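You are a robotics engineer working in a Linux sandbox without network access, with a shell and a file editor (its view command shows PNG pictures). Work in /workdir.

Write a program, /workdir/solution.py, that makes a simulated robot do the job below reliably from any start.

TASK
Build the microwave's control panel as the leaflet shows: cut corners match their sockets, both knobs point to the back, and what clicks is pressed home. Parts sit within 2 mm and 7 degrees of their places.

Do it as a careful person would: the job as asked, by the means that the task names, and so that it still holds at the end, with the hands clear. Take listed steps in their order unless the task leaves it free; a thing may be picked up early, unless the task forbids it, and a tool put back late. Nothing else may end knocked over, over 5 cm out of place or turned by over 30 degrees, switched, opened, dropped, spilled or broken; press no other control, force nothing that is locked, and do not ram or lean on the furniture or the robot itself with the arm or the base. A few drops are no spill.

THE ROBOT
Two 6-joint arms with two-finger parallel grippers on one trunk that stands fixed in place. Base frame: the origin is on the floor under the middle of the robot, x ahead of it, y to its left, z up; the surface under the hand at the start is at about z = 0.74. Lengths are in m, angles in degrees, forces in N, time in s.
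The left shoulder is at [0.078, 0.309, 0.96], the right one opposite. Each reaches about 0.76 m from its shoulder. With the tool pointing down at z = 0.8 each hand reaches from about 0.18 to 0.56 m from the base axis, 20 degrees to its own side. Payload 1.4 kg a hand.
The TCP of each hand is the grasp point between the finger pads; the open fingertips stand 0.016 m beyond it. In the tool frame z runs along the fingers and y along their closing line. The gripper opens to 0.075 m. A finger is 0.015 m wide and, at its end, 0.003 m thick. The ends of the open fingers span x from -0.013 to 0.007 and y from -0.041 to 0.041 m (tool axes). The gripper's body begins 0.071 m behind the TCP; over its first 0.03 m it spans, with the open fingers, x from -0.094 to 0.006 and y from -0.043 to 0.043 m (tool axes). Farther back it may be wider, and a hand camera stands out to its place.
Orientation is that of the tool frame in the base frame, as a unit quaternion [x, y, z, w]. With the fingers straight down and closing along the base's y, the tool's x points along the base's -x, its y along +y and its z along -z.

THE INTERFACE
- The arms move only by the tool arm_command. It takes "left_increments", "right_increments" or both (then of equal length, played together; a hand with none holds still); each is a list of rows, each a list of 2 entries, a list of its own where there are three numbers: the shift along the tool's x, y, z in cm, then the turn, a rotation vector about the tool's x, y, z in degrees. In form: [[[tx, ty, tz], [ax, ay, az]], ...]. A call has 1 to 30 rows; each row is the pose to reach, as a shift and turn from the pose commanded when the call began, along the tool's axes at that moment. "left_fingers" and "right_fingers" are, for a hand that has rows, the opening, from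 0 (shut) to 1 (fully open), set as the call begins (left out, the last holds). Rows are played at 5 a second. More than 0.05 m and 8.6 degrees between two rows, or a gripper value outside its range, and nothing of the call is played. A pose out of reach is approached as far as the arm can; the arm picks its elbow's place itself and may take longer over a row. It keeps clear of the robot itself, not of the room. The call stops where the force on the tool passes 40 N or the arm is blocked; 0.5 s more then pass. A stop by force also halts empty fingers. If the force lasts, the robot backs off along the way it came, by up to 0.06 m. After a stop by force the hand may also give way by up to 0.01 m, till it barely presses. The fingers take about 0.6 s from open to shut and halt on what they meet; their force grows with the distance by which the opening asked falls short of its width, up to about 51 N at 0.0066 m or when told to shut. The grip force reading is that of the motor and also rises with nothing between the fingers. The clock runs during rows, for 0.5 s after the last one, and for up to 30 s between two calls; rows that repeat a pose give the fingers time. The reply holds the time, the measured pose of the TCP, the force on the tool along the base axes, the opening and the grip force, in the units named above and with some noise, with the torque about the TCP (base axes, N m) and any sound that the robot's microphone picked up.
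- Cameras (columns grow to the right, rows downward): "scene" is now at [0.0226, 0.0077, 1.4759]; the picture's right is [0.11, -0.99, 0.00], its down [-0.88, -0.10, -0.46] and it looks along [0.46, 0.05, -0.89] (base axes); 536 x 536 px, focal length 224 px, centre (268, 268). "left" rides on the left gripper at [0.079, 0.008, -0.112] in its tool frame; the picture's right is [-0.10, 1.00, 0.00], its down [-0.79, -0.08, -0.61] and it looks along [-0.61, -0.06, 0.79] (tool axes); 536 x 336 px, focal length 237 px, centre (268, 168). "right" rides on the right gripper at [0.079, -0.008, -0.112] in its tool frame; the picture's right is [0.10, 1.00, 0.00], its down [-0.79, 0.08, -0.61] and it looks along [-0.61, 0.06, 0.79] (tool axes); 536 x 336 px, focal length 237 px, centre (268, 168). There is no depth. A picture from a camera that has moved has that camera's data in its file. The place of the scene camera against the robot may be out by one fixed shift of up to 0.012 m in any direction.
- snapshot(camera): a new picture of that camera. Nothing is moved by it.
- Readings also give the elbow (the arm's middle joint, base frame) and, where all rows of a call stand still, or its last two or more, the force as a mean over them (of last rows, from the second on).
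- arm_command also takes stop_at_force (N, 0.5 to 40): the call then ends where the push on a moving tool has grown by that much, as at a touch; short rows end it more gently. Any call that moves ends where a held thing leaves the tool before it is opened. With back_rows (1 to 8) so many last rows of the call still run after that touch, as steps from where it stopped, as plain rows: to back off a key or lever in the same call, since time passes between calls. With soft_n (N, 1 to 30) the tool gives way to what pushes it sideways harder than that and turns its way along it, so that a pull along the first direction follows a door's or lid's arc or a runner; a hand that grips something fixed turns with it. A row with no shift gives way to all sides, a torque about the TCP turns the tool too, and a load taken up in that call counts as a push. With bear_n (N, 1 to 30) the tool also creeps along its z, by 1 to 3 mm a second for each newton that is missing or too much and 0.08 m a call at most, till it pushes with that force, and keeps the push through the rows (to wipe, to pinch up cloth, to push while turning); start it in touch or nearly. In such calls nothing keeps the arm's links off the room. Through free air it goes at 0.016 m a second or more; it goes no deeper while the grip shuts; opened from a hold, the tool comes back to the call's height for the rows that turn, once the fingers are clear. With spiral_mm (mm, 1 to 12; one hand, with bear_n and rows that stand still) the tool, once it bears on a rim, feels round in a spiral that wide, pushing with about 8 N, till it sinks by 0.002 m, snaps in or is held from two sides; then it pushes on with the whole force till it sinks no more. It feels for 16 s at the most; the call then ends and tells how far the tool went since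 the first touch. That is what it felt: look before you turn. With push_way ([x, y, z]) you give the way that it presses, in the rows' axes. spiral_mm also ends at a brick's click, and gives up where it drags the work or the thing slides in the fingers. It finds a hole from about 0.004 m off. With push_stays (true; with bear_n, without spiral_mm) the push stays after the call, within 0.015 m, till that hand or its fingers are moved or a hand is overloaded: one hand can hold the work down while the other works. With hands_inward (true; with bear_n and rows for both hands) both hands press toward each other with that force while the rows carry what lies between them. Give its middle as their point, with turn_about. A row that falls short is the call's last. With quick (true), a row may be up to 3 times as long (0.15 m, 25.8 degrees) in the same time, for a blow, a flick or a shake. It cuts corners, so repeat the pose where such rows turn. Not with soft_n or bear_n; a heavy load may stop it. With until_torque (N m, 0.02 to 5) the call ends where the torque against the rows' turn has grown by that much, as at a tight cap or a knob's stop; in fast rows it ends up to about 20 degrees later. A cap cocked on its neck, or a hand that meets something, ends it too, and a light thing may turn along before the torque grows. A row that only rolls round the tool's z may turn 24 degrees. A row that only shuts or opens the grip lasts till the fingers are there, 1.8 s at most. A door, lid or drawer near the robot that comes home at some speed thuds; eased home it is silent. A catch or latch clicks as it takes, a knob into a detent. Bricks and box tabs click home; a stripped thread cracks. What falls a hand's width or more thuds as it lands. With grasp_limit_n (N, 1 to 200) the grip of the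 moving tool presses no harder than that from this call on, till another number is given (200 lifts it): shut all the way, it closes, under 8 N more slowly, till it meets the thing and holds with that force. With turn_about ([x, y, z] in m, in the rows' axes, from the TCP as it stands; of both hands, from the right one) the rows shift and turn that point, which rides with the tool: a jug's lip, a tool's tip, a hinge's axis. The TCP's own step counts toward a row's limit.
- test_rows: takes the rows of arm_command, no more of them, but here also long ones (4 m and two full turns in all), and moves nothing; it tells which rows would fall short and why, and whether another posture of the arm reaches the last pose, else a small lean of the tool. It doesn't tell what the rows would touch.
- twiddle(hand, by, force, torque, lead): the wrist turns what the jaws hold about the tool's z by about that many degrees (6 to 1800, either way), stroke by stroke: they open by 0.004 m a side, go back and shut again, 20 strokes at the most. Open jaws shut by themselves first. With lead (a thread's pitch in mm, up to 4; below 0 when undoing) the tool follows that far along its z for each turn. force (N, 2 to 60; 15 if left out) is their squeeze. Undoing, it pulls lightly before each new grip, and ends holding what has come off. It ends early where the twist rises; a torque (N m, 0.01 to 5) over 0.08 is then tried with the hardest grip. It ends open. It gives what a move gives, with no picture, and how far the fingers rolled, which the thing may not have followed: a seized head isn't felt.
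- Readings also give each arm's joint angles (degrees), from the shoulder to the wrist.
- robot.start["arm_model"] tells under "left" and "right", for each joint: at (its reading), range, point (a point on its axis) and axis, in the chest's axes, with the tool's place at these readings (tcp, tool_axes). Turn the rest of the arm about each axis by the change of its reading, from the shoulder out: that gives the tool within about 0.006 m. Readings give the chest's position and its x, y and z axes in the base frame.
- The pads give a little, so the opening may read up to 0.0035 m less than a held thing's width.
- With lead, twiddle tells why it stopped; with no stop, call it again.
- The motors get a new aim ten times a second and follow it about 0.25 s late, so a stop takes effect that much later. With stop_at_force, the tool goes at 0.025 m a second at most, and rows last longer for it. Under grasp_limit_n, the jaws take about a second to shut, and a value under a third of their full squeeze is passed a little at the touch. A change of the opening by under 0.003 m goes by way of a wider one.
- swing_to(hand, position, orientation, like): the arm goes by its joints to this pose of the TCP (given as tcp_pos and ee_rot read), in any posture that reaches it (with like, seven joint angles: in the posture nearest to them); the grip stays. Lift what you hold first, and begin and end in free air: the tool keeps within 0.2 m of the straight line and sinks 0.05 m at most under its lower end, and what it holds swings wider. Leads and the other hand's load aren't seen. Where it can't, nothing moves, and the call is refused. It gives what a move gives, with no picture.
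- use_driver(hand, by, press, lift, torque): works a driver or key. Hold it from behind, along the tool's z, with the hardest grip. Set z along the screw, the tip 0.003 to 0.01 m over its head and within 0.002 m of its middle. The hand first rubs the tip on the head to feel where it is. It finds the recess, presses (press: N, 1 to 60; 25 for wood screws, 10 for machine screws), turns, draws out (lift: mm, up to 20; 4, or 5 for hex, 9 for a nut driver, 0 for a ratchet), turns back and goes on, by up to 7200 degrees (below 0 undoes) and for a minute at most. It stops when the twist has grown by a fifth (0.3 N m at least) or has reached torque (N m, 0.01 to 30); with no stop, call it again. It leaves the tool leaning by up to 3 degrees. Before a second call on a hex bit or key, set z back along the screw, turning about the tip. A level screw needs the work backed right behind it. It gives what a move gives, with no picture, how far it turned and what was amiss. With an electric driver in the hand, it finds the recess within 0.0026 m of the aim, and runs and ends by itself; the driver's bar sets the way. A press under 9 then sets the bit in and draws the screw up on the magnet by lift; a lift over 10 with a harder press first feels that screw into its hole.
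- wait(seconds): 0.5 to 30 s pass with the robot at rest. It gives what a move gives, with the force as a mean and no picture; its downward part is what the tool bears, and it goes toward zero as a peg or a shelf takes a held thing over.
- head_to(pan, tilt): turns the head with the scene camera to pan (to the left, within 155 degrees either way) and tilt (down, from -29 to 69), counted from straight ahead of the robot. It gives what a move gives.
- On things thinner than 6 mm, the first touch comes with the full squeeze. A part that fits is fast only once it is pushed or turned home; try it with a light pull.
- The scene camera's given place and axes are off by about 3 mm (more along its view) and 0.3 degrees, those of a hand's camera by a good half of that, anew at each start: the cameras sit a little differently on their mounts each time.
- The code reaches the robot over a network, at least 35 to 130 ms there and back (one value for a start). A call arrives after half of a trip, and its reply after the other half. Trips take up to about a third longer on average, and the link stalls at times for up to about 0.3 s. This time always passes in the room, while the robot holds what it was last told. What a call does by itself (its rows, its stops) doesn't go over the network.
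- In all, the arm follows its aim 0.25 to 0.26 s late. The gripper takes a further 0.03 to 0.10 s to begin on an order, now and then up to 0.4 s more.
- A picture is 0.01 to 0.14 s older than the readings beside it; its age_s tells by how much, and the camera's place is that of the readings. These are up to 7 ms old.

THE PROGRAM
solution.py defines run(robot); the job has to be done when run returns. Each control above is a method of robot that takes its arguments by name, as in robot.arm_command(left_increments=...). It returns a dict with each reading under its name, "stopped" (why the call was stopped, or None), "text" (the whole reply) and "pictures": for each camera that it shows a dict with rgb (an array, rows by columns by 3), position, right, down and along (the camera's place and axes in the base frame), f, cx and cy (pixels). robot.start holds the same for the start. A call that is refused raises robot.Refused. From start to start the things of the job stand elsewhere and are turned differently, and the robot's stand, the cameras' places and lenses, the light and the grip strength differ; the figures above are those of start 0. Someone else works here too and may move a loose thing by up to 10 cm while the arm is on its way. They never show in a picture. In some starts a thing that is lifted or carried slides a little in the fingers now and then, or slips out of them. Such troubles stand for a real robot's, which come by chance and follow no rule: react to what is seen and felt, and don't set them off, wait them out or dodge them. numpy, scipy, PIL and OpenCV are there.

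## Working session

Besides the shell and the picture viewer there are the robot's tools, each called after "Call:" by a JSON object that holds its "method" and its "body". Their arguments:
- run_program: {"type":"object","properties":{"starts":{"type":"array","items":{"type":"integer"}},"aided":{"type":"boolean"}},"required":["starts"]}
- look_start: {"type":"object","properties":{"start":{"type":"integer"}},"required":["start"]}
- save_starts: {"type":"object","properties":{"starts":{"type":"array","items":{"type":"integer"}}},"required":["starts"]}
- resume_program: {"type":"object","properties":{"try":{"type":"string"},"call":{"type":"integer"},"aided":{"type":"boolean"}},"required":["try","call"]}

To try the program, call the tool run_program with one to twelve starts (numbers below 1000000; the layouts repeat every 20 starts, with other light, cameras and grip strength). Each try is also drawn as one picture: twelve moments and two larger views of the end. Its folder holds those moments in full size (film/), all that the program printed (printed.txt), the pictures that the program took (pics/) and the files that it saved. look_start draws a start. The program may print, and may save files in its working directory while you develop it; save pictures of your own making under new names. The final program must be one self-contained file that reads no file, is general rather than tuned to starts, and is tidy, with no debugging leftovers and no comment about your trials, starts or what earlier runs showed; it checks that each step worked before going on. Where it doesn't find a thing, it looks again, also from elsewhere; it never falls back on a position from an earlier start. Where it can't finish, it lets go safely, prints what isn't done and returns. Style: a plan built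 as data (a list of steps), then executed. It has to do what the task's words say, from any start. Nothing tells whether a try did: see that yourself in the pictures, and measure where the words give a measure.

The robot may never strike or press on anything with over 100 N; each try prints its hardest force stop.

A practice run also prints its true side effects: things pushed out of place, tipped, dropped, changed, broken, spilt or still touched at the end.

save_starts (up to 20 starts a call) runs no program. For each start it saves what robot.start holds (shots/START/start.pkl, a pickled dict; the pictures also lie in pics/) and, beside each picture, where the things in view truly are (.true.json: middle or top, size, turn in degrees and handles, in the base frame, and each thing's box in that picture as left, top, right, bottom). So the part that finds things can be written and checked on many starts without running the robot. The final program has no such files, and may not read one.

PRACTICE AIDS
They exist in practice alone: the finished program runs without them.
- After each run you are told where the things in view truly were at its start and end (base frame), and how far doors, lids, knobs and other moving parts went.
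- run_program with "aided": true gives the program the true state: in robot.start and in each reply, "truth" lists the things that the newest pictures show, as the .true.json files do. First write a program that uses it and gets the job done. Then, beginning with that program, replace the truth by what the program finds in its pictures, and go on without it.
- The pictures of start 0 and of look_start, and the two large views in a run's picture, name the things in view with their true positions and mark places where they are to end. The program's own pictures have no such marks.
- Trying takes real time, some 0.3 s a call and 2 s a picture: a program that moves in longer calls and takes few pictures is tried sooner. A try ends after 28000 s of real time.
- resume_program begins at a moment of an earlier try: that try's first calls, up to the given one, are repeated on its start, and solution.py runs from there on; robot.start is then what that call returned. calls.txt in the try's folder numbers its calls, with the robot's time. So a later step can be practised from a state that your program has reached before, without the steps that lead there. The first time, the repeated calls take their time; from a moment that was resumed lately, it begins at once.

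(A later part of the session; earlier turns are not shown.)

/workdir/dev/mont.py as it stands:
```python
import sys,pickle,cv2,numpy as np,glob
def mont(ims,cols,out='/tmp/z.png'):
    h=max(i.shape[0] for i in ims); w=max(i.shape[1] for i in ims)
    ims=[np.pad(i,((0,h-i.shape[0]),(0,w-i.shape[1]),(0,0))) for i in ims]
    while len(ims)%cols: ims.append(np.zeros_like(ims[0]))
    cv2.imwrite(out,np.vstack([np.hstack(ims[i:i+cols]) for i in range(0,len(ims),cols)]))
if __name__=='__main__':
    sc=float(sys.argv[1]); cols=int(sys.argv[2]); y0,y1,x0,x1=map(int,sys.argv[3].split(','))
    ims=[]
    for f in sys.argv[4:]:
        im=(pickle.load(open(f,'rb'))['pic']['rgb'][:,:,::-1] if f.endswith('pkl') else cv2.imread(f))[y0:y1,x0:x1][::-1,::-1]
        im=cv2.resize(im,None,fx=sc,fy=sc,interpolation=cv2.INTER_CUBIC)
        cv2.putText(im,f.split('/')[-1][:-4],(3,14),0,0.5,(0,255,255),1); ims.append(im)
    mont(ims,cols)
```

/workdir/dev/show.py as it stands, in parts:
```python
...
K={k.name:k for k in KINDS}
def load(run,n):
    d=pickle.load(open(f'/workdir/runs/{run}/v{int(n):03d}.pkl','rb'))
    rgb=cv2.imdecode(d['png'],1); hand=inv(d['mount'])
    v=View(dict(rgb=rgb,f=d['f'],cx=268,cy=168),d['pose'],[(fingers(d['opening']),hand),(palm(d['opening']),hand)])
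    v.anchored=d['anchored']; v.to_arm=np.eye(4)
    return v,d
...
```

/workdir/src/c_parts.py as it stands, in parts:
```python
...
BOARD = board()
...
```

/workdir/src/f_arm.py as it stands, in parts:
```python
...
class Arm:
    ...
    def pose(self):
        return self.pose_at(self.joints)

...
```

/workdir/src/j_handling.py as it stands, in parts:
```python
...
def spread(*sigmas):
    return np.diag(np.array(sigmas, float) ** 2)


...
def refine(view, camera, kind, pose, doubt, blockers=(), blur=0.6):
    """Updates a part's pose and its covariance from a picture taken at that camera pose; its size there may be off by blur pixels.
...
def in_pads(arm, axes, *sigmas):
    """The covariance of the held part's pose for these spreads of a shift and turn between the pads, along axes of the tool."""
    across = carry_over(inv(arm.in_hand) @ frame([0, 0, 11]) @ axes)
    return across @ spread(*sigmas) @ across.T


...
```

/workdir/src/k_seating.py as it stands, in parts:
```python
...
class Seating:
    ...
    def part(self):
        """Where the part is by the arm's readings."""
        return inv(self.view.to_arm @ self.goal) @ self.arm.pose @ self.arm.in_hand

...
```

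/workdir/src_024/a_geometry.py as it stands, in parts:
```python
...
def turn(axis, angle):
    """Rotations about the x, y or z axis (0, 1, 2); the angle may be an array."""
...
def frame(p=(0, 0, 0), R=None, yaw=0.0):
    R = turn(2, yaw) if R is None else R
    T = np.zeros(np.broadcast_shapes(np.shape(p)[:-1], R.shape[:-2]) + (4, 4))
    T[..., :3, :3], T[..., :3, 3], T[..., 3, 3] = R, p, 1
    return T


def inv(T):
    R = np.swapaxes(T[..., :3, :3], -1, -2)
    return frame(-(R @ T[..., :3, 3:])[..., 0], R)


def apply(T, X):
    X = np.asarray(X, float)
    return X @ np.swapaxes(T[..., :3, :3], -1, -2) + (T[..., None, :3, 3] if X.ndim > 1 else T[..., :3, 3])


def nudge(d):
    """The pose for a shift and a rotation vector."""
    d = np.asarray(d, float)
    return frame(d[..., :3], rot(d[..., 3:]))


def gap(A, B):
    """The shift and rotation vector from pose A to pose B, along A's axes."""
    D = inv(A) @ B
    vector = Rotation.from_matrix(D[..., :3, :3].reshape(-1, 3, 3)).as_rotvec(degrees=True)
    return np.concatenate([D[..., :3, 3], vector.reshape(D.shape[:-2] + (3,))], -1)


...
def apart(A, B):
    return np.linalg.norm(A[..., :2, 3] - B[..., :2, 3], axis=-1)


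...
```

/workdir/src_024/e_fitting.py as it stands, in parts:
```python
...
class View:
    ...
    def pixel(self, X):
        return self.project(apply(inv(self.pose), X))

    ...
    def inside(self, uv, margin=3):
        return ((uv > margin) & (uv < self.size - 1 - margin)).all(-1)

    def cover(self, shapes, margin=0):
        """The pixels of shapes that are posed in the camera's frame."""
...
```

View /tmp/z.png

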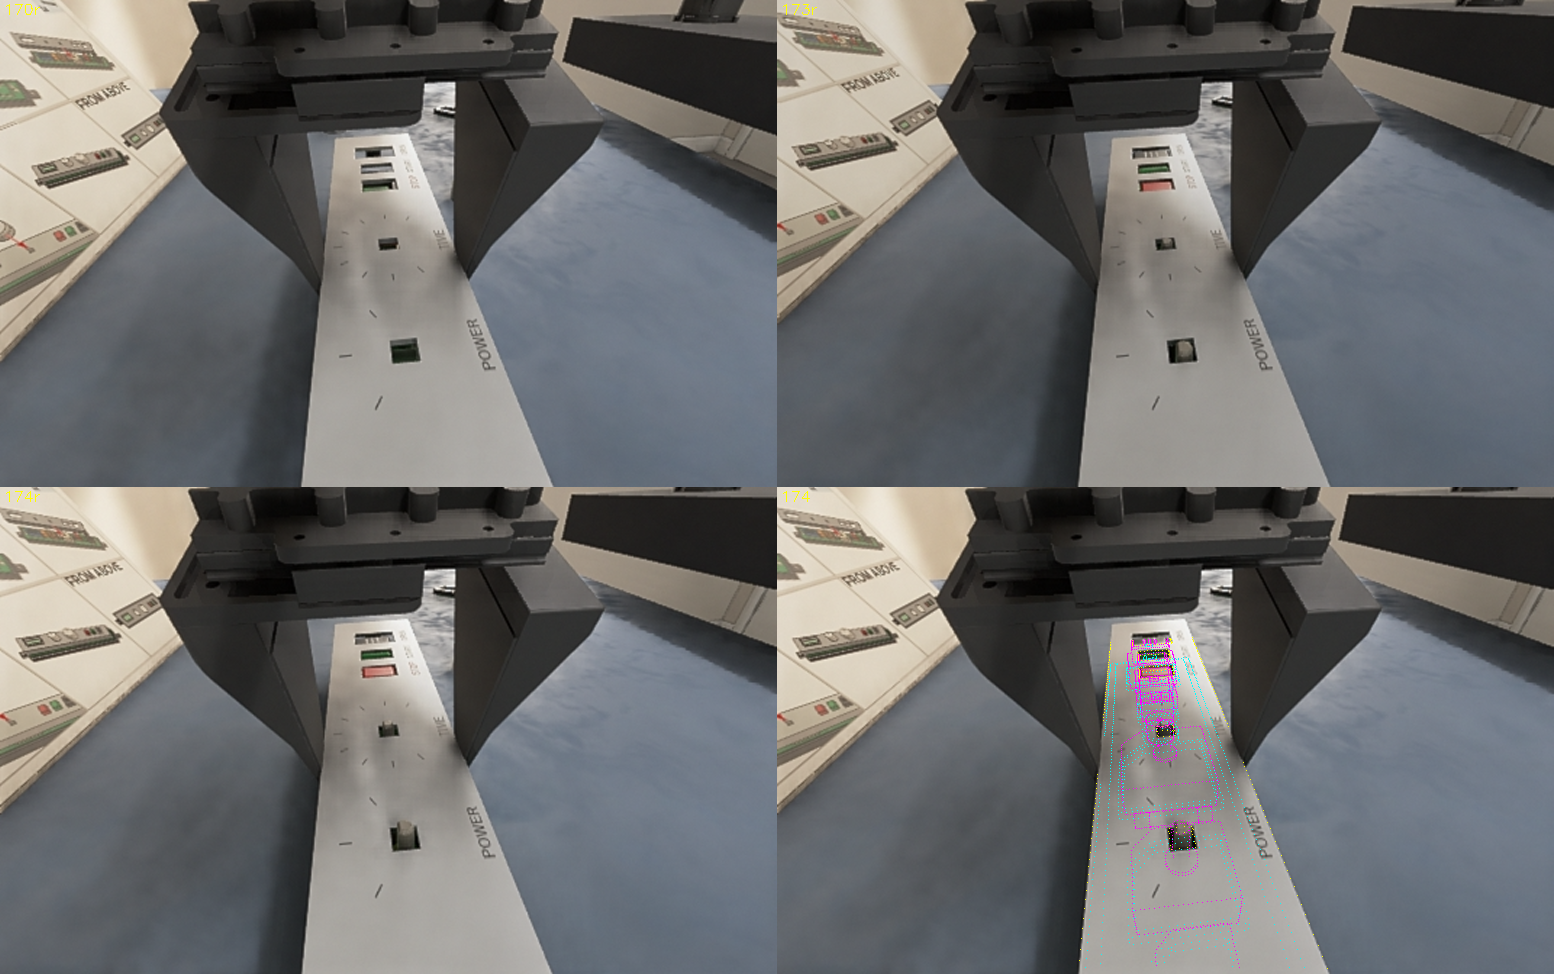

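```bash
cd /workdir; python3 dev/show.py 027_start1 7 190,250,235,310 172r 173r 174r 196r 197r 198r; cp /tmp/z.png /tmp/z1.png; python3 - <<'E'
import pickle
for n in (157,170,173,174,177,178,181,182,185,186,195,197,198):
    d=pickle.load(open(f'/workdir/runs/027_start1/v{n:03d}.pkl','rb'))
    print(n,[(t['name'][:5],[int(round(x*1000)) for x in t['centre']],[int(round(x*1000)) for x in t['foot_top_z']],t['yaw'],t['tilt']) for t in d['truth'] if any(k in t['name'] for k in ('key','plung','fascia'))])
print(d['board'][:3,3])
E
```

```text
157 [('stop ', [505, 6, 777], [765, 788], 89.0, 1), ('start', [505, -18, 777], [766, 788], 90.0, 0), ('door ', [505, -46, 772], [756, 787], 90.0, 0), ('fasci', [303, 139, 748], [740, 756], -96.0, 0)]
170 [('stop ', [505, 6, 777], [766, 788], 90.0, 0), ('start', [505, -20, 777], [764, 789], 90.0, 13), ('door ', [505, -46, 772], [756, 787], 90.0, 0), ('fasci', [504, 81, 799], [789, 808], -90.0, 1)]
173 [('stop ', [505, 6, 777], [766, 788], 90.0, 0), ('start', [505, -21, 776], [763, 789], 90.0, 16), ('door ', [505, -46, 772], [756, 787], 90.0, 0), ('fasci', [505, 79, 781], [772, 790], -90.0, 1)]
174 [('stop ', [505, 6, 777], [765, 788], 90.0, 1), ('start', [505, -22, 776], [762, 789], 91.0, 23), ('door ', [505, -46, 772], [756, 787], 90.0, 0), ('fasci', [504, 80, 778], [766, 791], -90.0, 2)]
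177 [('stop ', [505, 6, 777], [766, 788], 90.0, 0), ('start', [505, -21, 777], [764, 790], 91.0, 17), ('door ', [505, -46, 772], [756, 787], 90.0, 0), ('fasci', [502, 82, 785], [776, 795], -90.0, 1)]
178 [('stop ', [505, 6, 777], [766, 788], 90.0, 0), ('start', [505, -20, 776], [764, 789], 90.0, 15), ('door ', [505, -46, 772], [756, 787], 90.0, 0), ('fasci', [505, 80, 781], [772, 790], -90.0, 1)]
181 [('stop ', [505, 6, 777], [766, 788], 90.0, 0), ('start', [505, -25, 775], [761, 789], 90.0, 39), ('door ', [505, -46, 772], [756, 787], 90.0, 0), ('fasci', [506, 80, 789], [780, 799], -90.0, 1)]
182 [('stop ', [505, 6, 777], [766, 788], 90.0, 0), ('start', [505, -25, 775], [761, 789], 90.0, 39), ('door ', [505, -46, 772], [756, 787], 90.0, 0), ('fasci', [503, 80, 790], [781, 799], -90.0, 1)]
185 [('stop ', [505, 6, 777], [765, 788], 90.0, 3), ('start', [505, -26, 775], [761, 788], 90.0, 40), ('door ', [505, -46, 771], [756, 787], 90.0, 0), ('fasci', [504, 80, 778], [764, 792], -90.0, 2)]
186 [('stop ', [505, 6, 777], [766, 788], 90.0, 0), ('start', [505, -25, 775], [761, 789], 90.0, 39), ('door ', [505, -46, 772], [756, 787], 90.0, 0), ('fasci', [505, 81, 789], [780, 798], -90.0, 1)]
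195 [('stop ', [505, 6, 777], [766, 788], 90.0, 0), ('start', [505, -25, 775], [761, 789], 90.0, 39), ('door ', [505, -46, 772], [756, 787], 90.0, 0), ('fasci', [505, 81, 800], [792, 809], -90.0, 0)]
197 [('stop ', [505, 6, 777], [766, 788], 90.0, 0), ('start', [505, -26, 775], [761, 788], 90.0, 40), ('door ', [505, -47, 772], [756, 787], 90.0, 0), ('fasci', [505, 80, 781], [773, 790], -90.0, 1)]
198 [('stop ', [504, 6, 777], [765, 789], 90.0, 4), ('start', [505, -26, 775], [761, 789], 90.0, 39), ('door ', [505, -46, 772], [756, 787], 90.0, 0), ('fasci', [504, 80, 779], [766, 792], -90.0, 2)]
[502.82370361  69.95416292  16.6       ]
```

View /tmp/z1.png

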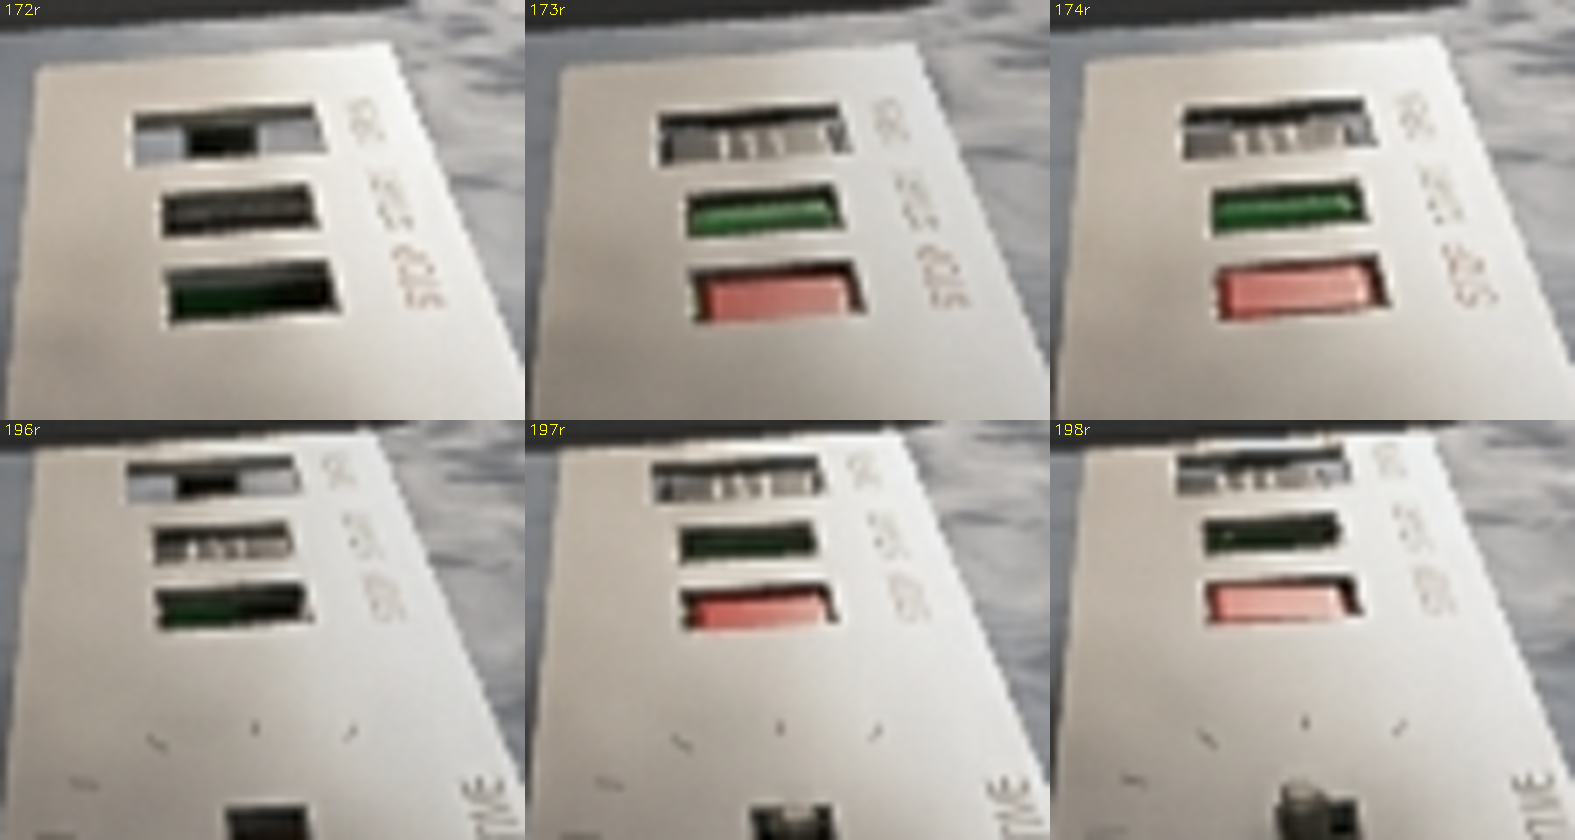

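```bash
cd /workdir; python3 - <<'E'
import pickle
for n in range(143,171):
    d=pickle.load(open(f'/workdir/runs/027_start1/v{n:03d}.pkl','rb'))
    print(n,[(t['name'][:5],[int(round(x*1000)) for x in t['centre']],[int(round(x*1000)) for x in t['foot_top_z']],t['yaw'],t['tilt']) for t in d['truth'] if any(k in t['name'] for k in ('key',))])
E
awk '/PICK stop keycap/,/PICK fascia/' runs/027_start1/log.txt | grep -v "settle\|anchor \|in hand\|track" | cut -c1-170
```

```text
143 [('stop ', [637, -177, 751], [740, 762], 109.0, 0), ('start', [637, -117, 751], [740, 762], 100.0, 0)]
144 [('stop ', [637, -177, 751], [740, 762], 109.0, 0), ('start', [636, -117, 773], [762, 784], 100.0, 0)]
145 [('stop ', [637, -177, 751], [740, 762], 109.0, 0), ('start', [504, -17, 798], [786, 809], 90.0, 1)]
146 [('stop ', [637, -177, 751], [740, 762], 109.0, 0), ('start', [502, -20, 786], [773, 799], 90.0, 9)]
147 [('stop ', [637, -177, 751], [740, 762], 109.0, 0), ('start', [503, -22, 786], [773, 799], 90.0, 9)]
148 [('stop ', [637, -177, 751], [740, 762], 109.0, 0), ('start', [505, -18, 777], [765, 788], 90.0, 0)]
149 [('stop ', [637, -177, 751], [740, 762], 109.0, 0), ('start', [505, -18, 777], [766, 788], 90.0, 0)]
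150 [('stop ', [637, -177, 751], [740, 762], 109.0, 0), ('start', [505, -18, 777], [766, 788], 90.0, 0)]
151 [('stop ', [637, -177, 751], [740, 762], 109.0, 0), ('start', [505, -18, 777], [766, 788], 90.0, 0)]
152 [('stop ', [637, -177, 751], [740, 762], 109.0, 0), ('start', [505, -18, 777], [766, 788], 90.0, 0)]
153 [('stop ', [638, -178, 751], [740, 762], 110.0, 0), ('start', [505, -18, 777], [766, 788], 90.0, 0)]
154 [('stop ', [638, -178, 773], [762, 784], 110.0, 0), ('start', [505, -18, 777], [766, 788], 90.0, 0)]
155 [('stop ', [503, 7, 797], [786, 808], 90.0, 1), ('start', [505, -18, 777], [766, 788], 90.0, 0)]
156 [('stop ', [503, 9, 787], [774, 800], 89.0, 9), ('start', [505, -18, 777], [766, 788], 90.0, 0)]
157 [('stop ', [505, 6, 777], [765, 788], 89.0, 1), ('start', [505, -18, 777], [766, 788], 90.0, 0)]
158 [('stop ', [505, 6, 777], [766, 788], 90.0, 0), ('start', [505, -20, 777], [764, 789], 90.0, 13)]
159 [('stop ', [505, 6, 777], [766, 788], 90.0, 0), ('start', [505, -20, 777], [764, 789], 90.0, 13)]
160 [('stop ', [505, 6, 777], [766, 788], 90.0, 0), ('start', [505, -20, 777], [764, 789], 90.0, 13)]
161 [('stop ', [505, 6, 777], [766, 788], 90.0, 0), ('start', [505, -20, 777], [764, 789], 90.0, 13)]
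162 [('stop ', [505, 6, 777], [766, 788], 90.0, 0), ('start', [505, -20, 777], [764, 789], 90.0, 13)]
163 [('stop ', [505, 6, 777], [766, 788], 90.0, 0), ('start', [505, -20, 777], [764, 789], 90.0, 13)]
164 [('stop ', [505, 6, 777], [766, 788], 90.0, 0), ('start', [505, -20, 777], [764, 789], 90.0, 13)]
165 [('stop ', [505, 6, 777], [766, 788], 90.0, 0), ('start', [505, -20, 777], [764, 789], 90.0, 13)]
166 [('stop ', [505, 6, 777], [766, 788], 90.0, 0), ('start', [505, -20, 777], [764, 789], 90.0, 13)]
167 [('stop ', [505, 6, 777], [766, 788], 90.0, 0), ('start', [505, -20, 777], [764, 789], 90.0, 13)]
168 [('stop ', [505, 6, 777], [766, 788], 90.0, 0), ('start', [505, -20, 777], [764, 789], 90.0, 13)]
169 [('stop ', [505, 6, 777], [766, 788], 90.0, 0), ('start', [505, -20, 777], [764, 789], 90.0, 13)]
170 [('stop ', [505, 6, 777], [766, 788], 90.0, 0), ('start', [505, -20, 777], [764, 789], 90.0, 13)]
c524 v149 PICK stop keycap [633.00 -187.14] 109.87 right cost 1.16 width 13.70 opening 33.70 pitch 30.00 heading 19.85
c527 v150   recognise stop keycap [-3.52 1.07 0.06 -0.02 0.05 -1.17] 0.86 [0.14]
c527 v150   inspect [633.18 -190.81 0.03] 108.71 0.86 [[keycap [637.00 -177.00 751.00] [740.00 762.00] 109.00 0]]
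c535 v152   gripped 12.70 60.00
c539 v154 SEAT 89.39 pitch 30.40 heading -0.84 leeway 48.44 tip 11.48
c542 v155   MISS True [1.34 2.00 20.40 0.21 -0.02 0.61] [[keycap [503.00 7.00 797.00] [786.00 808.00] 90.00 1] [switch [505.00 6.00 764.00] [756.00 773.00] 90.00 0]]
c542 v155  way [1.00 1.00]
c545 v156   MISS True [1.64 0.77 10.97 -4.78 7.00 -0.06] [[keycap [503.00 9.00 787.00] [774.00 800.00] 89.00 9] [switch [505.00 6.00 764.00] [756.00 773.00] 90.00 0]]
c546 v156    felt [0.00 0.00 -2.20] [3.22 1.97 4.21 -4.26 7.25 0.24]
c547 v156    felt [-0.71 -0.71 -2.20] [-0.72 -0.45 4.47 -4.36 7.39 0.24]
c548 v156    felt [-1.27 -1.27 -2.20] [-0.71 -0.50 0.68 -4.23 7.01 -0.25]
c549 v156    felt [-1.84 -1.84 -2.20] [-1.65 -0.80 0.64 -4.17 7.08 -0.14]
c550 v156    felt [0.00 0.00 -2.00] [-0.36 -0.91 -0.82 -0.05 -0.00 0.05]
c551 v157   MISS True [0.02 -0.07 0.27 0.15 0.03 -0.11] [[keycap [505.00 6.00 777.00] [765.00 788.00] 89.00 1] [switch [505.00 6.00 764.00] [756.00 773.00] 90.00 0]]
c555 v158   AFTER [0.46 -0.04 0.62 -0.13 -1.16 0.06] 0.83 [[keycap [505.00 6.00 777.00] [766.00 788.00] 90.00 0] [switch [505.00 6.00 764.00] [756.00 773.00] 90.00 0]]
c555 v158 CHECKPOINT
c558 v158 PICK fascia [300.79 133.60] -96.50 left cost 0.01 width 24.20 opening 35.20 pitch 16.00 heading -6.63
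```

```bash
cd /workdir; awk '/PICK start keycap/{f=1} f' runs/027_start2/log.txt | grep -v "settle\|anchor \|track\|  saw" | cut -c1-210 | head -42; echo; grep -h "slid" runs/027_start*/log.txt | cut -c1-120
```

```text
c427 v119 PICK start keycap [412.34 25.61] 166.71 right cost 0.01 width 19.80 opening 39.80 pitch 16.00 heading -13.29
c430 v120   recognise start keycap [-1.88 4.36 -0.31 -0.02 0.07 -0.82] 0.85 [0.23]
c430 v120   inspect [413.17 20.93 -0.39] 165.89 0.85 [[keycap [415.00 25.00 751.00] [740.00 762.00] 166.00 0]]
c435 v122   gripped 18.60 59.80
c436 v123   in hand [0.02 0.18 -0.13 0.11 -0.90 0.07] 0.85 opening 18.60
c438 v124   in hand [-0.03 0.01 -0.22 0.03 -0.65 0.05] 0.79 opening 18.60
c439 v124 SEAT -90.68 pitch 17.96 heading 89.15 leeway 35.79 tip 12.24
c442 v125   in hand [-0.30 0.03 -0.09 0.07 1.24 0.01] 0.80 opening 18.60
c442 v125   MISS True [0.20 0.40 20.55 0.20 1.32 -0.02] [[keycap [506.00 -70.00 798.00] [787.00 809.00] -90.00 2] [switch [505.00 -68.00 764.00] [756.00 773.00] -90.00 0]]
c442 v125  way [1.00 -1.00]
c444 v126   in hand [-7.14 0.02 4.69 0.03 23.36 -0.03] 0.76 opening 18.60
c444 v126 NOTE slid [-7.00 0.00 5.00 0.00 23.00 -0.00] 0.76
c444 v126   MISS True [-3.83 -2.91 14.20 4.09 29.98 0.98] [[keycap [502.00 -74.00 786.00] [773.00 799.00] -90.00 8] [switch [505.00 -68.00 764.00] [756.00 773.00] -90.00 0]]
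c450 v127   in hand [-0.17 0.01 0.01 0.00 0.68 0.04] 0.69 opening 18.60
c450 v127   MISS True [1.25 -2.49 11.43 4.08 8.19 0.25] [[keycap [502.00 -76.00 787.00] [773.00 800.00] -91.00 15] [switch [505.00 -68.00 764.00] [756.00 773.00] -90.00 0]]
c451 v127    felt [0.00 0.00 -2.20] [1.25 -0.52 7.75 4.87 7.12 0.03]
c452 v127    felt [-0.71 0.71 -2.20] [-0.13 -0.26 8.16 4.17 6.71 -0.25]
c453 v127    felt [-1.27 1.27 -2.20] [0.18 0.88 8.13 4.39 6.81 -0.01]
c454 v127    felt [-1.84 1.84 -2.20] [0.53 1.33 7.92 4.46 6.89 -0.00]
c455 v127    felt [0.00 0.00 -2.00] [3.56 8.06 -8.42 3.01 -1.08 -1.46]
c456 v128   in hand [-1.14 -0.14 -3.31 -0.01 11.05 0.00] 0.72 opening 18.70
c456 v128 NOTE slid [-1.00 -0.00 -3.00 -0.00 11.00 0.00] 0.72
c456 v128   MISS True [2.48 8.12 -11.76 3.13 9.97 -1.16] [[switch [505.00 -68.00 764.00] [756.00 773.00] -89.00 0]]
c458 v128  way [1.00 1.00]
c458 v128 TROUBLE the right arm does not reach there
c460 v128   test right hand would fall short: row 1 (row 1: the arm can't take that pose from this posture; short by 0.02 m and 29.0 degrees; another posture of the arm reaches the last pose)
c461 v128 PUT [570.00 -160.00] 90.00
c465 v129   in hand [-0.14 0.05 0.66 -0.06 0.69 -0.05] 0.85 opening 18.70
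c466 v129   down [-0.50 3.73 17.40 4.60 0.98 1.31]
c470 v129 PICK start keycap [566.27 -160.50] 91.35 right cost 0.01 width 13.70 opening 33.70 pitch 16.00 heading 1.35
c473 v130   recognise start keycap [-7.01 8.34 -0.02 -0.01 0.03 2.16] 0.52 [0.50]
c473 v130   inspect [558.10 -167.71 -0.02] 93.51 0.52 [[keycap [563.00 -166.00 748.00] [739.00 758.00] -85.00 96]]
c473 v130 TROUBLE the start keycap is not where it was
c474 v130 PICK start keycap [557.88 -171.26] 3.86 right cost 0.01 width 19.80 opening 39.80 pitch 16.00 heading 3.88
c477 v131   recognise start keycap [-0.08 0.11 -0.09 -0.01 0.04 1.30] 0.58 [0.35]
c477 v131   inspect [557.79 -171.16 -0.19] 5.17 0.58 [[keycap [563.00 -166.00 748.00] [739.00 758.00] -85.00 96]]
c477 v131 TROUBLE the start keycap is not where it was
c482 v132 PICK start keycap [559.23 -170.26] 170.01 right cost 0.01 width 13.70 opening 33.70 pitch 16.00 heading 80.00
c485 v133   recognise start keycap [-2.71 1.32 0.00 0.00 -0.12 0.45] 0.48 [0.30]
c485 v133   inspect [561.68 -172.03 -0.01] 170.46 0.48 [[keycap [563.00 -166.00 748.00] [739.00 758.00] -85.00 96]]
c485 v133 TROUBLE the start keycap is not where it was
c490 v134 PICK start keycap [559.57 -170.19] 98.13 right cost 0.01 width 13.70 opening 33.70 pitch 16.00 heading 8.14

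c210 v60 NOTE slid [0.00 -2.00 2.00 -9.00 -0.00 -0.00] 0.84
c227 v66 NOTE slid [1.00 -0.00 2.00 0.00 -0.00 -1.00] 0.69
c391 v109 NOTE slid [0.00 3.00 1.00 11.00 0.00 0.00] 0.72
c444 v126 NOTE slid [-7.00 0.00 5.00 0.00 23.00 -0.00] 0.76
c456 v128 NOTE slid [-1.00 -0.00 -3.00 -0.00 11.00 0.00] 0.72
c227 v63 NOTE slid [1.00 -1.00 4.00 -3.00 -5.00 0.00] 0.80
c257 v70 NOTE slid [1.00 -3.00 1.00 -1.00 -0.00 -0.00] 0.84
c319 v84 NOTE slid [0.00 -4.00 3.00 -15.00 0.00 0.00] 0.83
```

```bash
cd /workdir; grep "test" runs/027_start3/log.txt | cut -c1-420 | head -3;  grep -A3 "test" runs/027_start3/log.txt | cut -c1-300 | head -12; echo; grep -B12 -A6 "in row 1" runs/027_start1/log.txt | grep -v settle | cut -c1-260 | head -24
```

```text
c533 v144   test right hand would fall short: row 4, 5, 6, 7 (row 4: joint 6 at its end (1 is at the shoulder); short by 0.054 m and 172.0 degrees; another posture of the arm reaches the last pose)
c534 v144   test right hand would fall short: row 4, 5, 6, 7 (row 4: joint 6 at its end (1 is at the shoulder); short by 0.054 m and 171.0 degrees; another posture of the arm reaches the last pose)
c535 v144   test right hand would fall short: row 4, 5, 6, 7 (row 4: joint 6 at its end (1 is at the shoulder); short by 0.053 m and 173.0 degrees; another posture of the arm reaches the last pose)
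c533 v144   test right hand would fall short: row 4, 5, 6, 7 (row 4: joint 6 at its end (1 is at the shoulder); short by 0.054 m and 172.0 degrees; another posture of the arm reaches the last pose)
c534 v144   test right hand would fall short: row 4, 5, 6, 7 (row 4: joint 6 at its end (1 is at the shoulder); short by 0.054 m and 171.0 degrees; another posture of the arm reaches the last pose)
c535 v144   test right hand would fall short: row 4, 5, 6, 7 (row 4: joint 6 at its end (1 is at the shoulder); short by 0.053 m and 173.0 degrees; another posture of the arm reaches the last pose)
c536 v144   test right hand would fall short: row 4, 5, 6, 7 (row 4: joint 6 at its end (1 is at the shoulder); short by 0.053 m and 170.0 degrees; another posture of the arm reaches the last pose)
c537 v144   test right hand would fall short: row 4, 5, 6, 7 (row 4: joint 6 at its end (1 is at the shoulder); short by 0.054 m and 172.0 degrees; another posture of the arm reaches the last pose)
c538 v144   test right hand would fall short: row 4, 5, 6, 7 (row 4: joint 6 at its end (1 is at the shoulder); short by 0.054 m and 171.0 degrees; another posture of the arm reaches the last pose)
c539 v144   test right hand would fall short: row 4, 5, 6, 7 (row 4: joint 6 at its end (1 is at the shoulder); short by 0.052 m and 169.0 degrees; another posture of the arm reaches the last pose)
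c540 v144   test right hand would fall short: row 4, 5, 6, 7 (row 4: joint 6 at its end (1 is at the shoulder); short by 0.053 m and 173.0 degrees; another posture of the arm reaches the last pose)
c541 v144   test right hand would fall short: row 4, 5, 6, 7 (row 4: joint 6 at its end (1 is at the shoulder); short by 0.053 m and 170.0 degrees; another posture of the arm reaches the last pose)
c542 v144   test right hand would fall short: row 4, 5, 6, 7 (row 4: joint 6 at its end (1 is at the shoulder); short by 0.052 m and 169.0 degrees; another posture of the arm reaches the last pose)
c543 v144   test right hand would fall short: row 4, 5, 6, 7 (row 4: joint 6 at its end (1 is at the shoulder); short by 0.054 m and 172.0 degrees; another posture of the arm reaches the last pose)
c544 v144   test right hand would fall short: row 4, 5, 6, 7 (row 4: joint 6 at its end (1 is at the shoulder); short by 0.052 m and 167.0 degrees; another posture of the arm reaches the last pose)

c441 v127   in hand [-0.06 0.04 0.01 0.05 0.27 -0.01] 0.82 opening 32.90
c441 v127   MISS True [1.88 -5.62 7.52 -4.70 -6.02 -0.00] [[lunger [501.00 -48.00 780.00] [762.00 798.00] 90.00 8]]
c443 v127 anchor right 10 0 0.66 446 [-0.30 1.39 0.39 0.01 -0.21 -0.03]
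c443 v128   in hand [-0.04 0.01 -0.02 0.03 0.16 -0.01] 0.81 opening 32.90
c443 v128   MISS True [3.23 -3.23 9.68 -4.52 -6.09 -0.20] [[lunger [503.00 -50.00 782.00] [764.00 801.00] 90.00 8]]
c444 v128    felt [0.00 0.00 -2.20] [2.45 -0.91 2.46 -3.90 -6.36 -0.11]
c445 v128    felt [-0.71 0.71 -2.20] [-9.50 16.64 17.83 -0.79 -4.36 -0.09]
c446 v128 no anchor right 0.18 653
c446 v129   in hand [-0.09 0.05 0.18 0.05 0.34 -0.01] 0.84 opening 32.90
c446 v129   MISS True [-9.60 16.70 18.00 -0.74 -4.01 -0.11] [[lunger [506.00 -49.00 776.00] [758.00 794.00] 90.00 8]]
c448 v129 TEXT [stopped in row 1 (right hand): the force on the tool passed its limit at 40 N (the readings are from after the stop); the commanded pose is now the measured one]
c448 v129 TROUBLE the right arm was stopped: stopped in row 1 (right hand): the force on the tool passed its limit at 40 N (the readings are from after the stop); the commanded pose is now the measured one
c450 v129 NOTE realigned [0.00 0.03 -0.34 0.35 -0.12 -0.16]
c451 v129 PUT [410.00 -40.00] 150.00
c454 v129 anchor right 10 0 0.76 778 [0.01 -0.12 0.17 -0.25 -0.13 0.10]
c454 v130   in hand [0.19 -0.02 -0.26 -0.03 -0.70 -0.00] 0.79 opening 32.90
c455 v130   down [-0.20 -0.76 -2.04 -0.20 0.18 -0.18]
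c459 v130 PICK door plunger [410.56 -39.44] 149.81 right cost 0.01 width 34 opening 54.00 pitch 16.00 heading -30.19
```

```bash
cd /workdir; sed -n '444,451p' runs/027_start1/calls.txt | cut -c1-420; python3 dev/show.py 027_start1 1.4 all 128 129; grep "c43[6-9] \|c44[0-3] " runs/027_start1/log.txt | grep "SEAT\|way\|PICK" | cut -c1-200
```

```text
444 539.5 s arm_command
445 540.9 s arm_command
446 540.9 s snapshot
447 542.8 s arm_command
448 543.4 s arm_command
449 545.0 s arm_command
450 545.8 s swing_to
451 545.9 s test_rows
```

View /tmp/z.png

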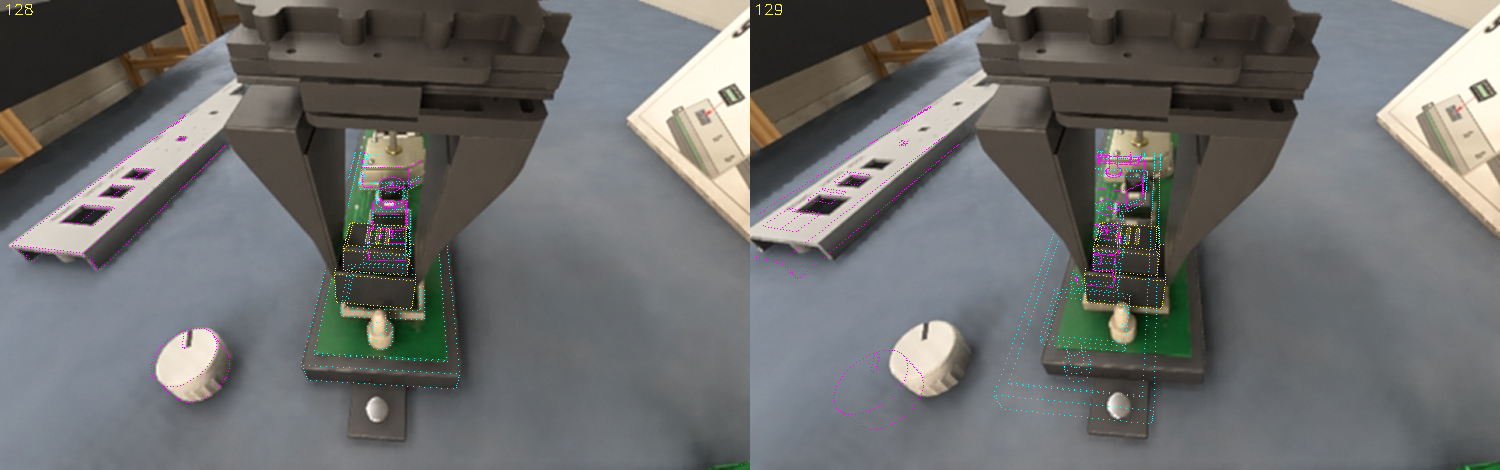

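```bash
cd /workdir; for s in 2 3 5 1; do grep -A1 "NOTE slid" runs/027_start$s/log.txt | grep -v "^--" | cut -c1-190; done; ls shots | head -30 | tr '\n' ' '; grep "relay" runs/027_start5/log.txt | head -5 | cut -c1-200; python3 - <<'E'
import json,glob,numpy as np
P=[]
for s in range(20):
    T={}
    for f in glob.glob(f'/workdir/shots/{s}/pics/*.true.json'):
        d=json.load(open(f)); d=d if isinstance(d,list) else d.get('things',d)
        for t in d: T[(t['name'],tuple(np.round(t['centre'][:2],2)))]=t
    P+=[(t['centre'][0]*1000,t['centre'][1]*1000) for t in T.values()]
P=np.array(P); print(len(P),P.min(0),P.max(0))
for x in range(800,180,-40): print(x,''.join(('%2d'%n if n else ' .') for n in [((abs(P[:,0]-x)<=20)&(abs(P[:,1]-y)<=20)).sum() for y in range(600,-601,-40)]))
E
```

```text
c391 v109 NOTE slid [0.00 3.00 1.00 11.00 0.00 0.00] 0.72
c391 v109   MISS True [0.05 2.89 2.12 11.47 -0.02 0.17] [[switch [505.00 -68.00 764.00] [756.00 773.00] -90.00 0]]
c444 v126 NOTE slid [-7.00 0.00 5.00 0.00 23.00 -0.00] 0.76
c444 v126   MISS True [-3.83 -2.91 14.20 4.09 29.98 0.98] [[keycap [502.00 -74.00 786.00] [773.00 799.00] -90.00 8] [switch [505.00 -68.00 764.00] [756.00 773.00] -90.00 0]]
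c456 v128 NOTE slid [-1.00 -0.00 -3.00 -0.00 11.00 0.00] 0.72
c456 v128   MISS True [2.48 8.12 -11.76 3.13 9.97 -1.16] [[switch [505.00 -68.00 764.00] [756.00 773.00] -89.00 0]]
c227 v63 NOTE slid [1.00 -1.00 4.00 -3.00 -5.00 0.00] 0.80
c227 v63   MISS True [3.38 -2.82 3.56 -3.55 -6.06 0.54] [[buzzer [505.00 -120.00 763.00] [756.00 770.00] -179.00 1]]
c257 v70 NOTE slid [1.00 -3.00 1.00 -1.00 -0.00 -0.00] 0.84
c259 v71   in hand [-0.06 -0.40 0.14 -0.35 -0.01 0.01] 0.85 opening 14.40
c319 v84 NOTE slid [0.00 -4.00 3.00 -15.00 0.00 0.00] 0.83
c319 v84   MISS True [0.06 -2.66 2.69 -14.55 -0.58 0.39] [[relay [505.00 4.00 765.00] [756.00 773.00] -90.00 2]]
c210 v60 NOTE slid [0.00 -2.00 2.00 -9.00 -0.00 -0.00] 0.84
c210 v60   MISS True [0.22 -1.74 1.92 -9.43 -0.31 0.23] [[relay [505.00 154.00 765.00] [756.00 773.00] -90.00 0]]
c227 v66 NOTE slid [1.00 -0.00 2.00 0.00 -0.00 -1.00] 0.69
c229 v67   in hand [-0.40 -0.14 0.25 -0.00 -0.04 -0.44] 0.71 opening 26.80
0 1 10 11 12 13 14 15 16 17 18 19 2 3 4 5 6 7 8 9 c70 v20   saw relay [521.11 336.46] -107.02 329.72 [0.45 0.57 0.46]
c70 v20   saw relay [512.06 313.90] -104.89 324.69 [0.53 0.59 0.52]
c238 v67 TROUBLE the relay is nowhere to be seen
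c286 v81 TROUBLE the relay is nowhere to be seen
c334 v95 TROUBLE the relay is nowhere to be seen
314 [ 211. -544.] [783. 500.]
800  . . . . . . . . . . . . . . . . . . . . . 1 . . . . . . . . .
760  . . . . . . . . 1 . . . . . . . . . . . . 1 . 1 . . . . . . .
720  . . . . . . 1 2 . . . . . . . . 1 . . 2 . 1 . 1 . . . . . . .
680  . . . . 1 . 1 . . . . . 2 1 . 1 . . 1 . 2 . . . . . . . . . .
640  . . . . . . 2 . 1 3 1 . 2 2 1 1 2 3 1 1 . 1 2 . 3 . . . . . .
600  . . . . 1 1 2 1 1 2 1 . . 4 . . 2 . 2 1 . . . 2 1 2 2 . 1 . .
560  . . . . . 3 1 3 2 2 1 1 . 1 1 1 . 1 1 1 2 2 3 2 5 1 1 . . . .
520  . . . . 2 . 2 7 . . 1 1 . . . . . . . 2 . 1 1 2 1 1 2 1 . . .
480  . . 1 5 2 1 . 1 1 1 1 3 1 . . 1 2 . 1 2 1 1 4 4 . 2 1 . . . .
440  . . . . . 2 5 2 2 1 . 1 1 1 . 2 1 . 3 2 . 1 4 1 2 1 1 1 . 1 .
400  . . . . . 3 1 1 . 6 4 7 3 4 3 2 2 4 3 3 3 1 3 . 1 . . 1 1 . .
360  . . . . . 1 5 . 2 . 1 1 . 3 . 4 1 1 3 2 1 2 1 2 . . . . . . .
320  . . . . . . 1 . 3 . 1 1 3 1 . 2 1 2 1 . . 1 1 . 2 . . . . . .
280  . . . . 1 . . . 1 1 1 1 1 . 1 2 2 . 1 . 1 1 . . 1 . . . . . .
240  . . . . . . 1 1 . . . . . 1 1 . . . . 1 . . . 1 . . . . . . .
200  . . . . . . . . . . . . 1 . . . . . . . . . . . . . . . . . .
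```

```bash
cd /workdir; cat > dev/cover.py <<'E'
import sys
sys.path[:0]=['/workdir','/workdir/dev']
from show import *
run=sys.argv[1]; a,b=map(int,sys.argv[2:4])
X,Y=np.meshgrid(np.arange(790,190,-20),np.arange(560,-601,-20),indexing='ij'); P=np.c_[X.ravel(),Y.ravel(),np.full(X.size,10.)]
cnt=np.zeros(len(P),int)
for n in range(a,b+1):
    v,d=load(run,n); uv=v.pixel(P); blk=v.cover(v.blockers,8); ok=v.inside(uv,14)&(apply(inv(v.pose),P)[:,2]>0)&(np.linalg.norm(P-v.pose[:3,3],axis=1)<440)
    i=np.flatnonzero(ok); ok[i]=~blk[uv[i,1].astype(int),uv[i,0].astype(int)]; cnt+=ok
    j=np.argmin(np.linalg.norm(P[:,:2]-[280,270],axis=1))
    if ok[j]: print(n,'sees',uv[j],v.pose[:3,3])
for r,x in zip(cnt.reshape(X.shape),X[:,0]): print(x,''.join(str(min(c,9)) if c else '.' for c in r))
E
grep -n "saw" runs/027_start5/log.txt | head -1 | cut -c1-40; grep -m1 CHECKP runs/027_start5/log.txt; python3 dev/cover.py 027_start5 18 31
```

```text
19:c61 v17   saw grooved block [517.65 3
c103 v30 CHECKPOINT
790 .....111111111.............................................
770 .....111111111.............................................
750 .....1111111111............................................
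730 ......111111111............................................
710 ......11122222211.....................11111111111..........
690 ......12222222221111................111111111111111........
670 1....11122222222111111............1111111111111111111......
650 111111112222222211111111.........111111111111111111111.....
630 1122211112222222211111111.......11111111111111112222111....
610 13333322233222222111111111.....11111111111111222222222221..
590 33333333223332222111111111....11111111111112222222222222211
570 333333333333333211111111111..111111111111122222222222222221
550 1123333333333333222221111111.111121222222332222222222221111
530 11111122222334432222222221111122222222222333211111111111111
510 1111111112233321111122222221.222211111111233332111111111111
490 11111112222322111111111111211221111111222222222222111111111
470 22222222221112111111111112233222111122222222111222211111111
450 2222222211111.111111111112344322111222222211111112221111111
430 2333322222111...1111111123344432212222222111112222233222211
410 333222222211....1222222123444433333333332111111222222222222
390 32222222211......122222344444444333333221111111122222221222
370 22222222111......111222345544444543332221111111112222221112
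350 222222221.........11123345566554543222211111111111222221111
330 2222221............11134446666445432222111111......11111111
310 222111.............1122344666665533211.............11111111
290 11111...............12233666666433221...............1111111
270 1111................22233556665533221................111111
250 111.................12234555655533221.................11111
230 11.................112234554455442221..................1111
210 1..................1112345444444422111..................111
```

```bash
cd /workdir; for r in runs/02[1-7]_*; do echo -n "$(basename $r):$(grep -c gripped $r/log.txt)/$(grep -c 'TEXT.*left the tool' $r/log.txt) "; done; echo; grep -h -B3 -A3 "TEXT.*left the tool" runs/02*/log.txt | grep -v settle | cut -c1-200 | head -24
cat > dev/slide.py <<'E'
import sys,glob,os
sys.path[:0]=['/workdir','/workdir/dev']
from show import *
class A: pass
def run(v,d,in_hand,blockers):
    kind=K[d['held'][0]]; a=A(); a.in_hand=in_hand; pose=v.pose@inv(d['mount'])
    plumb=frame(R=turn(1,np.degrees(np.arctan2(-pose[2,0],-pose[2,2]))))
    doubt=in_pads(a,plumb,0.25,0.15,0.7,0.2,0.9,0.2)+spread(0,0,0,0,0,kind.round)
    best=refine(v,d['mount'],kind,in_hand,doubt,blockers,blur=2.5)
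    doubt=doubt+in_pads(a,plumb,0.7,0.1,2,0.1,3,0.1); pads=frame([0,0,11])@plumb
    oth=[refine(v,d['mount'],kind,pads@nudge([0,0,drop,0,swing,0])@inv(pads)@in_hand,doubt,blockers,blur=0.6) for drop in (0,3,-3,6,10) for swing in (0,-7,7,-15,15)]
    alt=max(oth,key=lambda f:np.nan_to_num(f[2]))
    return best,alt,pads
rng=np.random.default_rng(0); out=[]
for r in sys.argv[1:]:
    for f in sorted(glob.glob(f'/workdir/runs/{r}/v*.pkl')):
        n=int(f[-7:-4]); v,d=load(r,n)
        if not d['held'] or d['held'][0]=='fascia' or n>170: continue
        ih=d['held'][1]; part=v.pose@inv(d['mount'])@ih
        bl=[(BOARD,inv(v.pose)@d['board'])]+[(K[k].shape,inv(v.pose)@T) for k,T,ft in d['things'] if ft and apart(T,part)<70 and apart(T,part)>8]
        if part[2,3]<22 and apart(part,d['board'])<170 and abs((inv(d['board'])@part)[1,3])<10: tag='seat'
        else: tag='air'
        b,a,pads=run(v,d,ih,bl)
        g=gap(b[0],a[0]); out.append((r[-2:],n,d['held'][0][:8],tag,b[2],a[2],np.abs(g/[1,1,1,3,3,3]).max()))
        if out[-1][-1]>1.2 and a[2]>b[2]+0.04: print(*out[-1][:4],np.round(out[-1][4:],2),np.round(g))
o=np.array([x[4:] for x in out]); print(len(o),np.nanpercentile(o[:,0],[0,2,10,50]))
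E
python3 dev/slide.py 027_start1 027_start2 027_start3 027_start5
```

```text
021_start0:11/0 022_start0:1/1 023_start0:1/0 024_start1:13/0 024_start2:17/0 024_start3:8/0 024_start5:2/0 025_start1:4/0 026_start1:4/0 027_start1:22/0 027_start2:10/0 027_start3:11/0 027_start5:2/0 
c89 v36   track [-0.12 -0.38 -0.05 -0.01 0.11 0.42] 0.85 z -1.02 tool [-2.11 -0.01 1.90 0.42 0.34 0.24]
c91 v37   in hand [0.02 -0.07 -0.11 -0.09 -0.03 0.01] 0.85 opening 40.80
c92 v37 SEAT -91.18 pitch 29.75 heading -1.49 leeway 30.95 tip 6.99
c94 v37 TEXT [stopped in row 10 (left hand): the held thing left the tool; the commanded pose is now the measured one]
t1 50 buzzer air [0.62 0.7  2.26] [-2.  1.  2.  4.  6. -0.]
t1 66 display  air [0.65 0.72 5.31] [-5. -0. -4. -0. 16. -0.]
t1 102 microswi air [0.69 0.78 2.22] [-1.  0.  1.  0.  7.  0.]
t2 52 buzzer seat [0.56 0.78 5.37] [-2.  4.  3. 16.  9.  0.]
t2 61 relay seat [0.75 0.84 4.91] [-3. -0.  3.  0. 15.  0.]
t2 125 start ke air [0.8  0.86 6.17] [-6. -0.  6.  0. 19. -0.]
t2 126 start ke air [0.76 0.81 5.1 ] [-4. -0.  0.  0. 15. -0.]
t2 127 start ke air [0.69 0.83 6.88] [  7.   0.  -2.  -0. -19.   0.]
t2 128 start ke seat [0.34 0.7  6.79] [  6.   0.  -4.  -0. -20.   0.]
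t3 58 buzzer air [0.77 0.84 3.33] [  2.  -1.   0.  -6. -10.  -0.]
t3 62 buzzer air [0.78 0.84 1.43] [ 1. -1.  0. -3. -4. -0.]
t3 63 buzzer seat [0.72 0.85 4.54] [-3.  2.  4.  8. 14.  0.]
t3 70 relay air [0.75 0.82 6.54] [ -0.  -7.  -4. -17.  -0.   0.]
t3 84 relay seat [0.77 0.83 5.17] [ -0.  -4.   4. -16.   0.   0.]
t3 134 microswi seat [0.71 0.78 3.36] [ -0.  -2.   2. -10.   0.   0.]
198 [0.34 0.65 0.72 0.81]
```

```bash
cd /workdir; python3 dev/show.py 027_start1 12 78,122,243,287 127r 128r 129r 129
```

```text
(no output)
```

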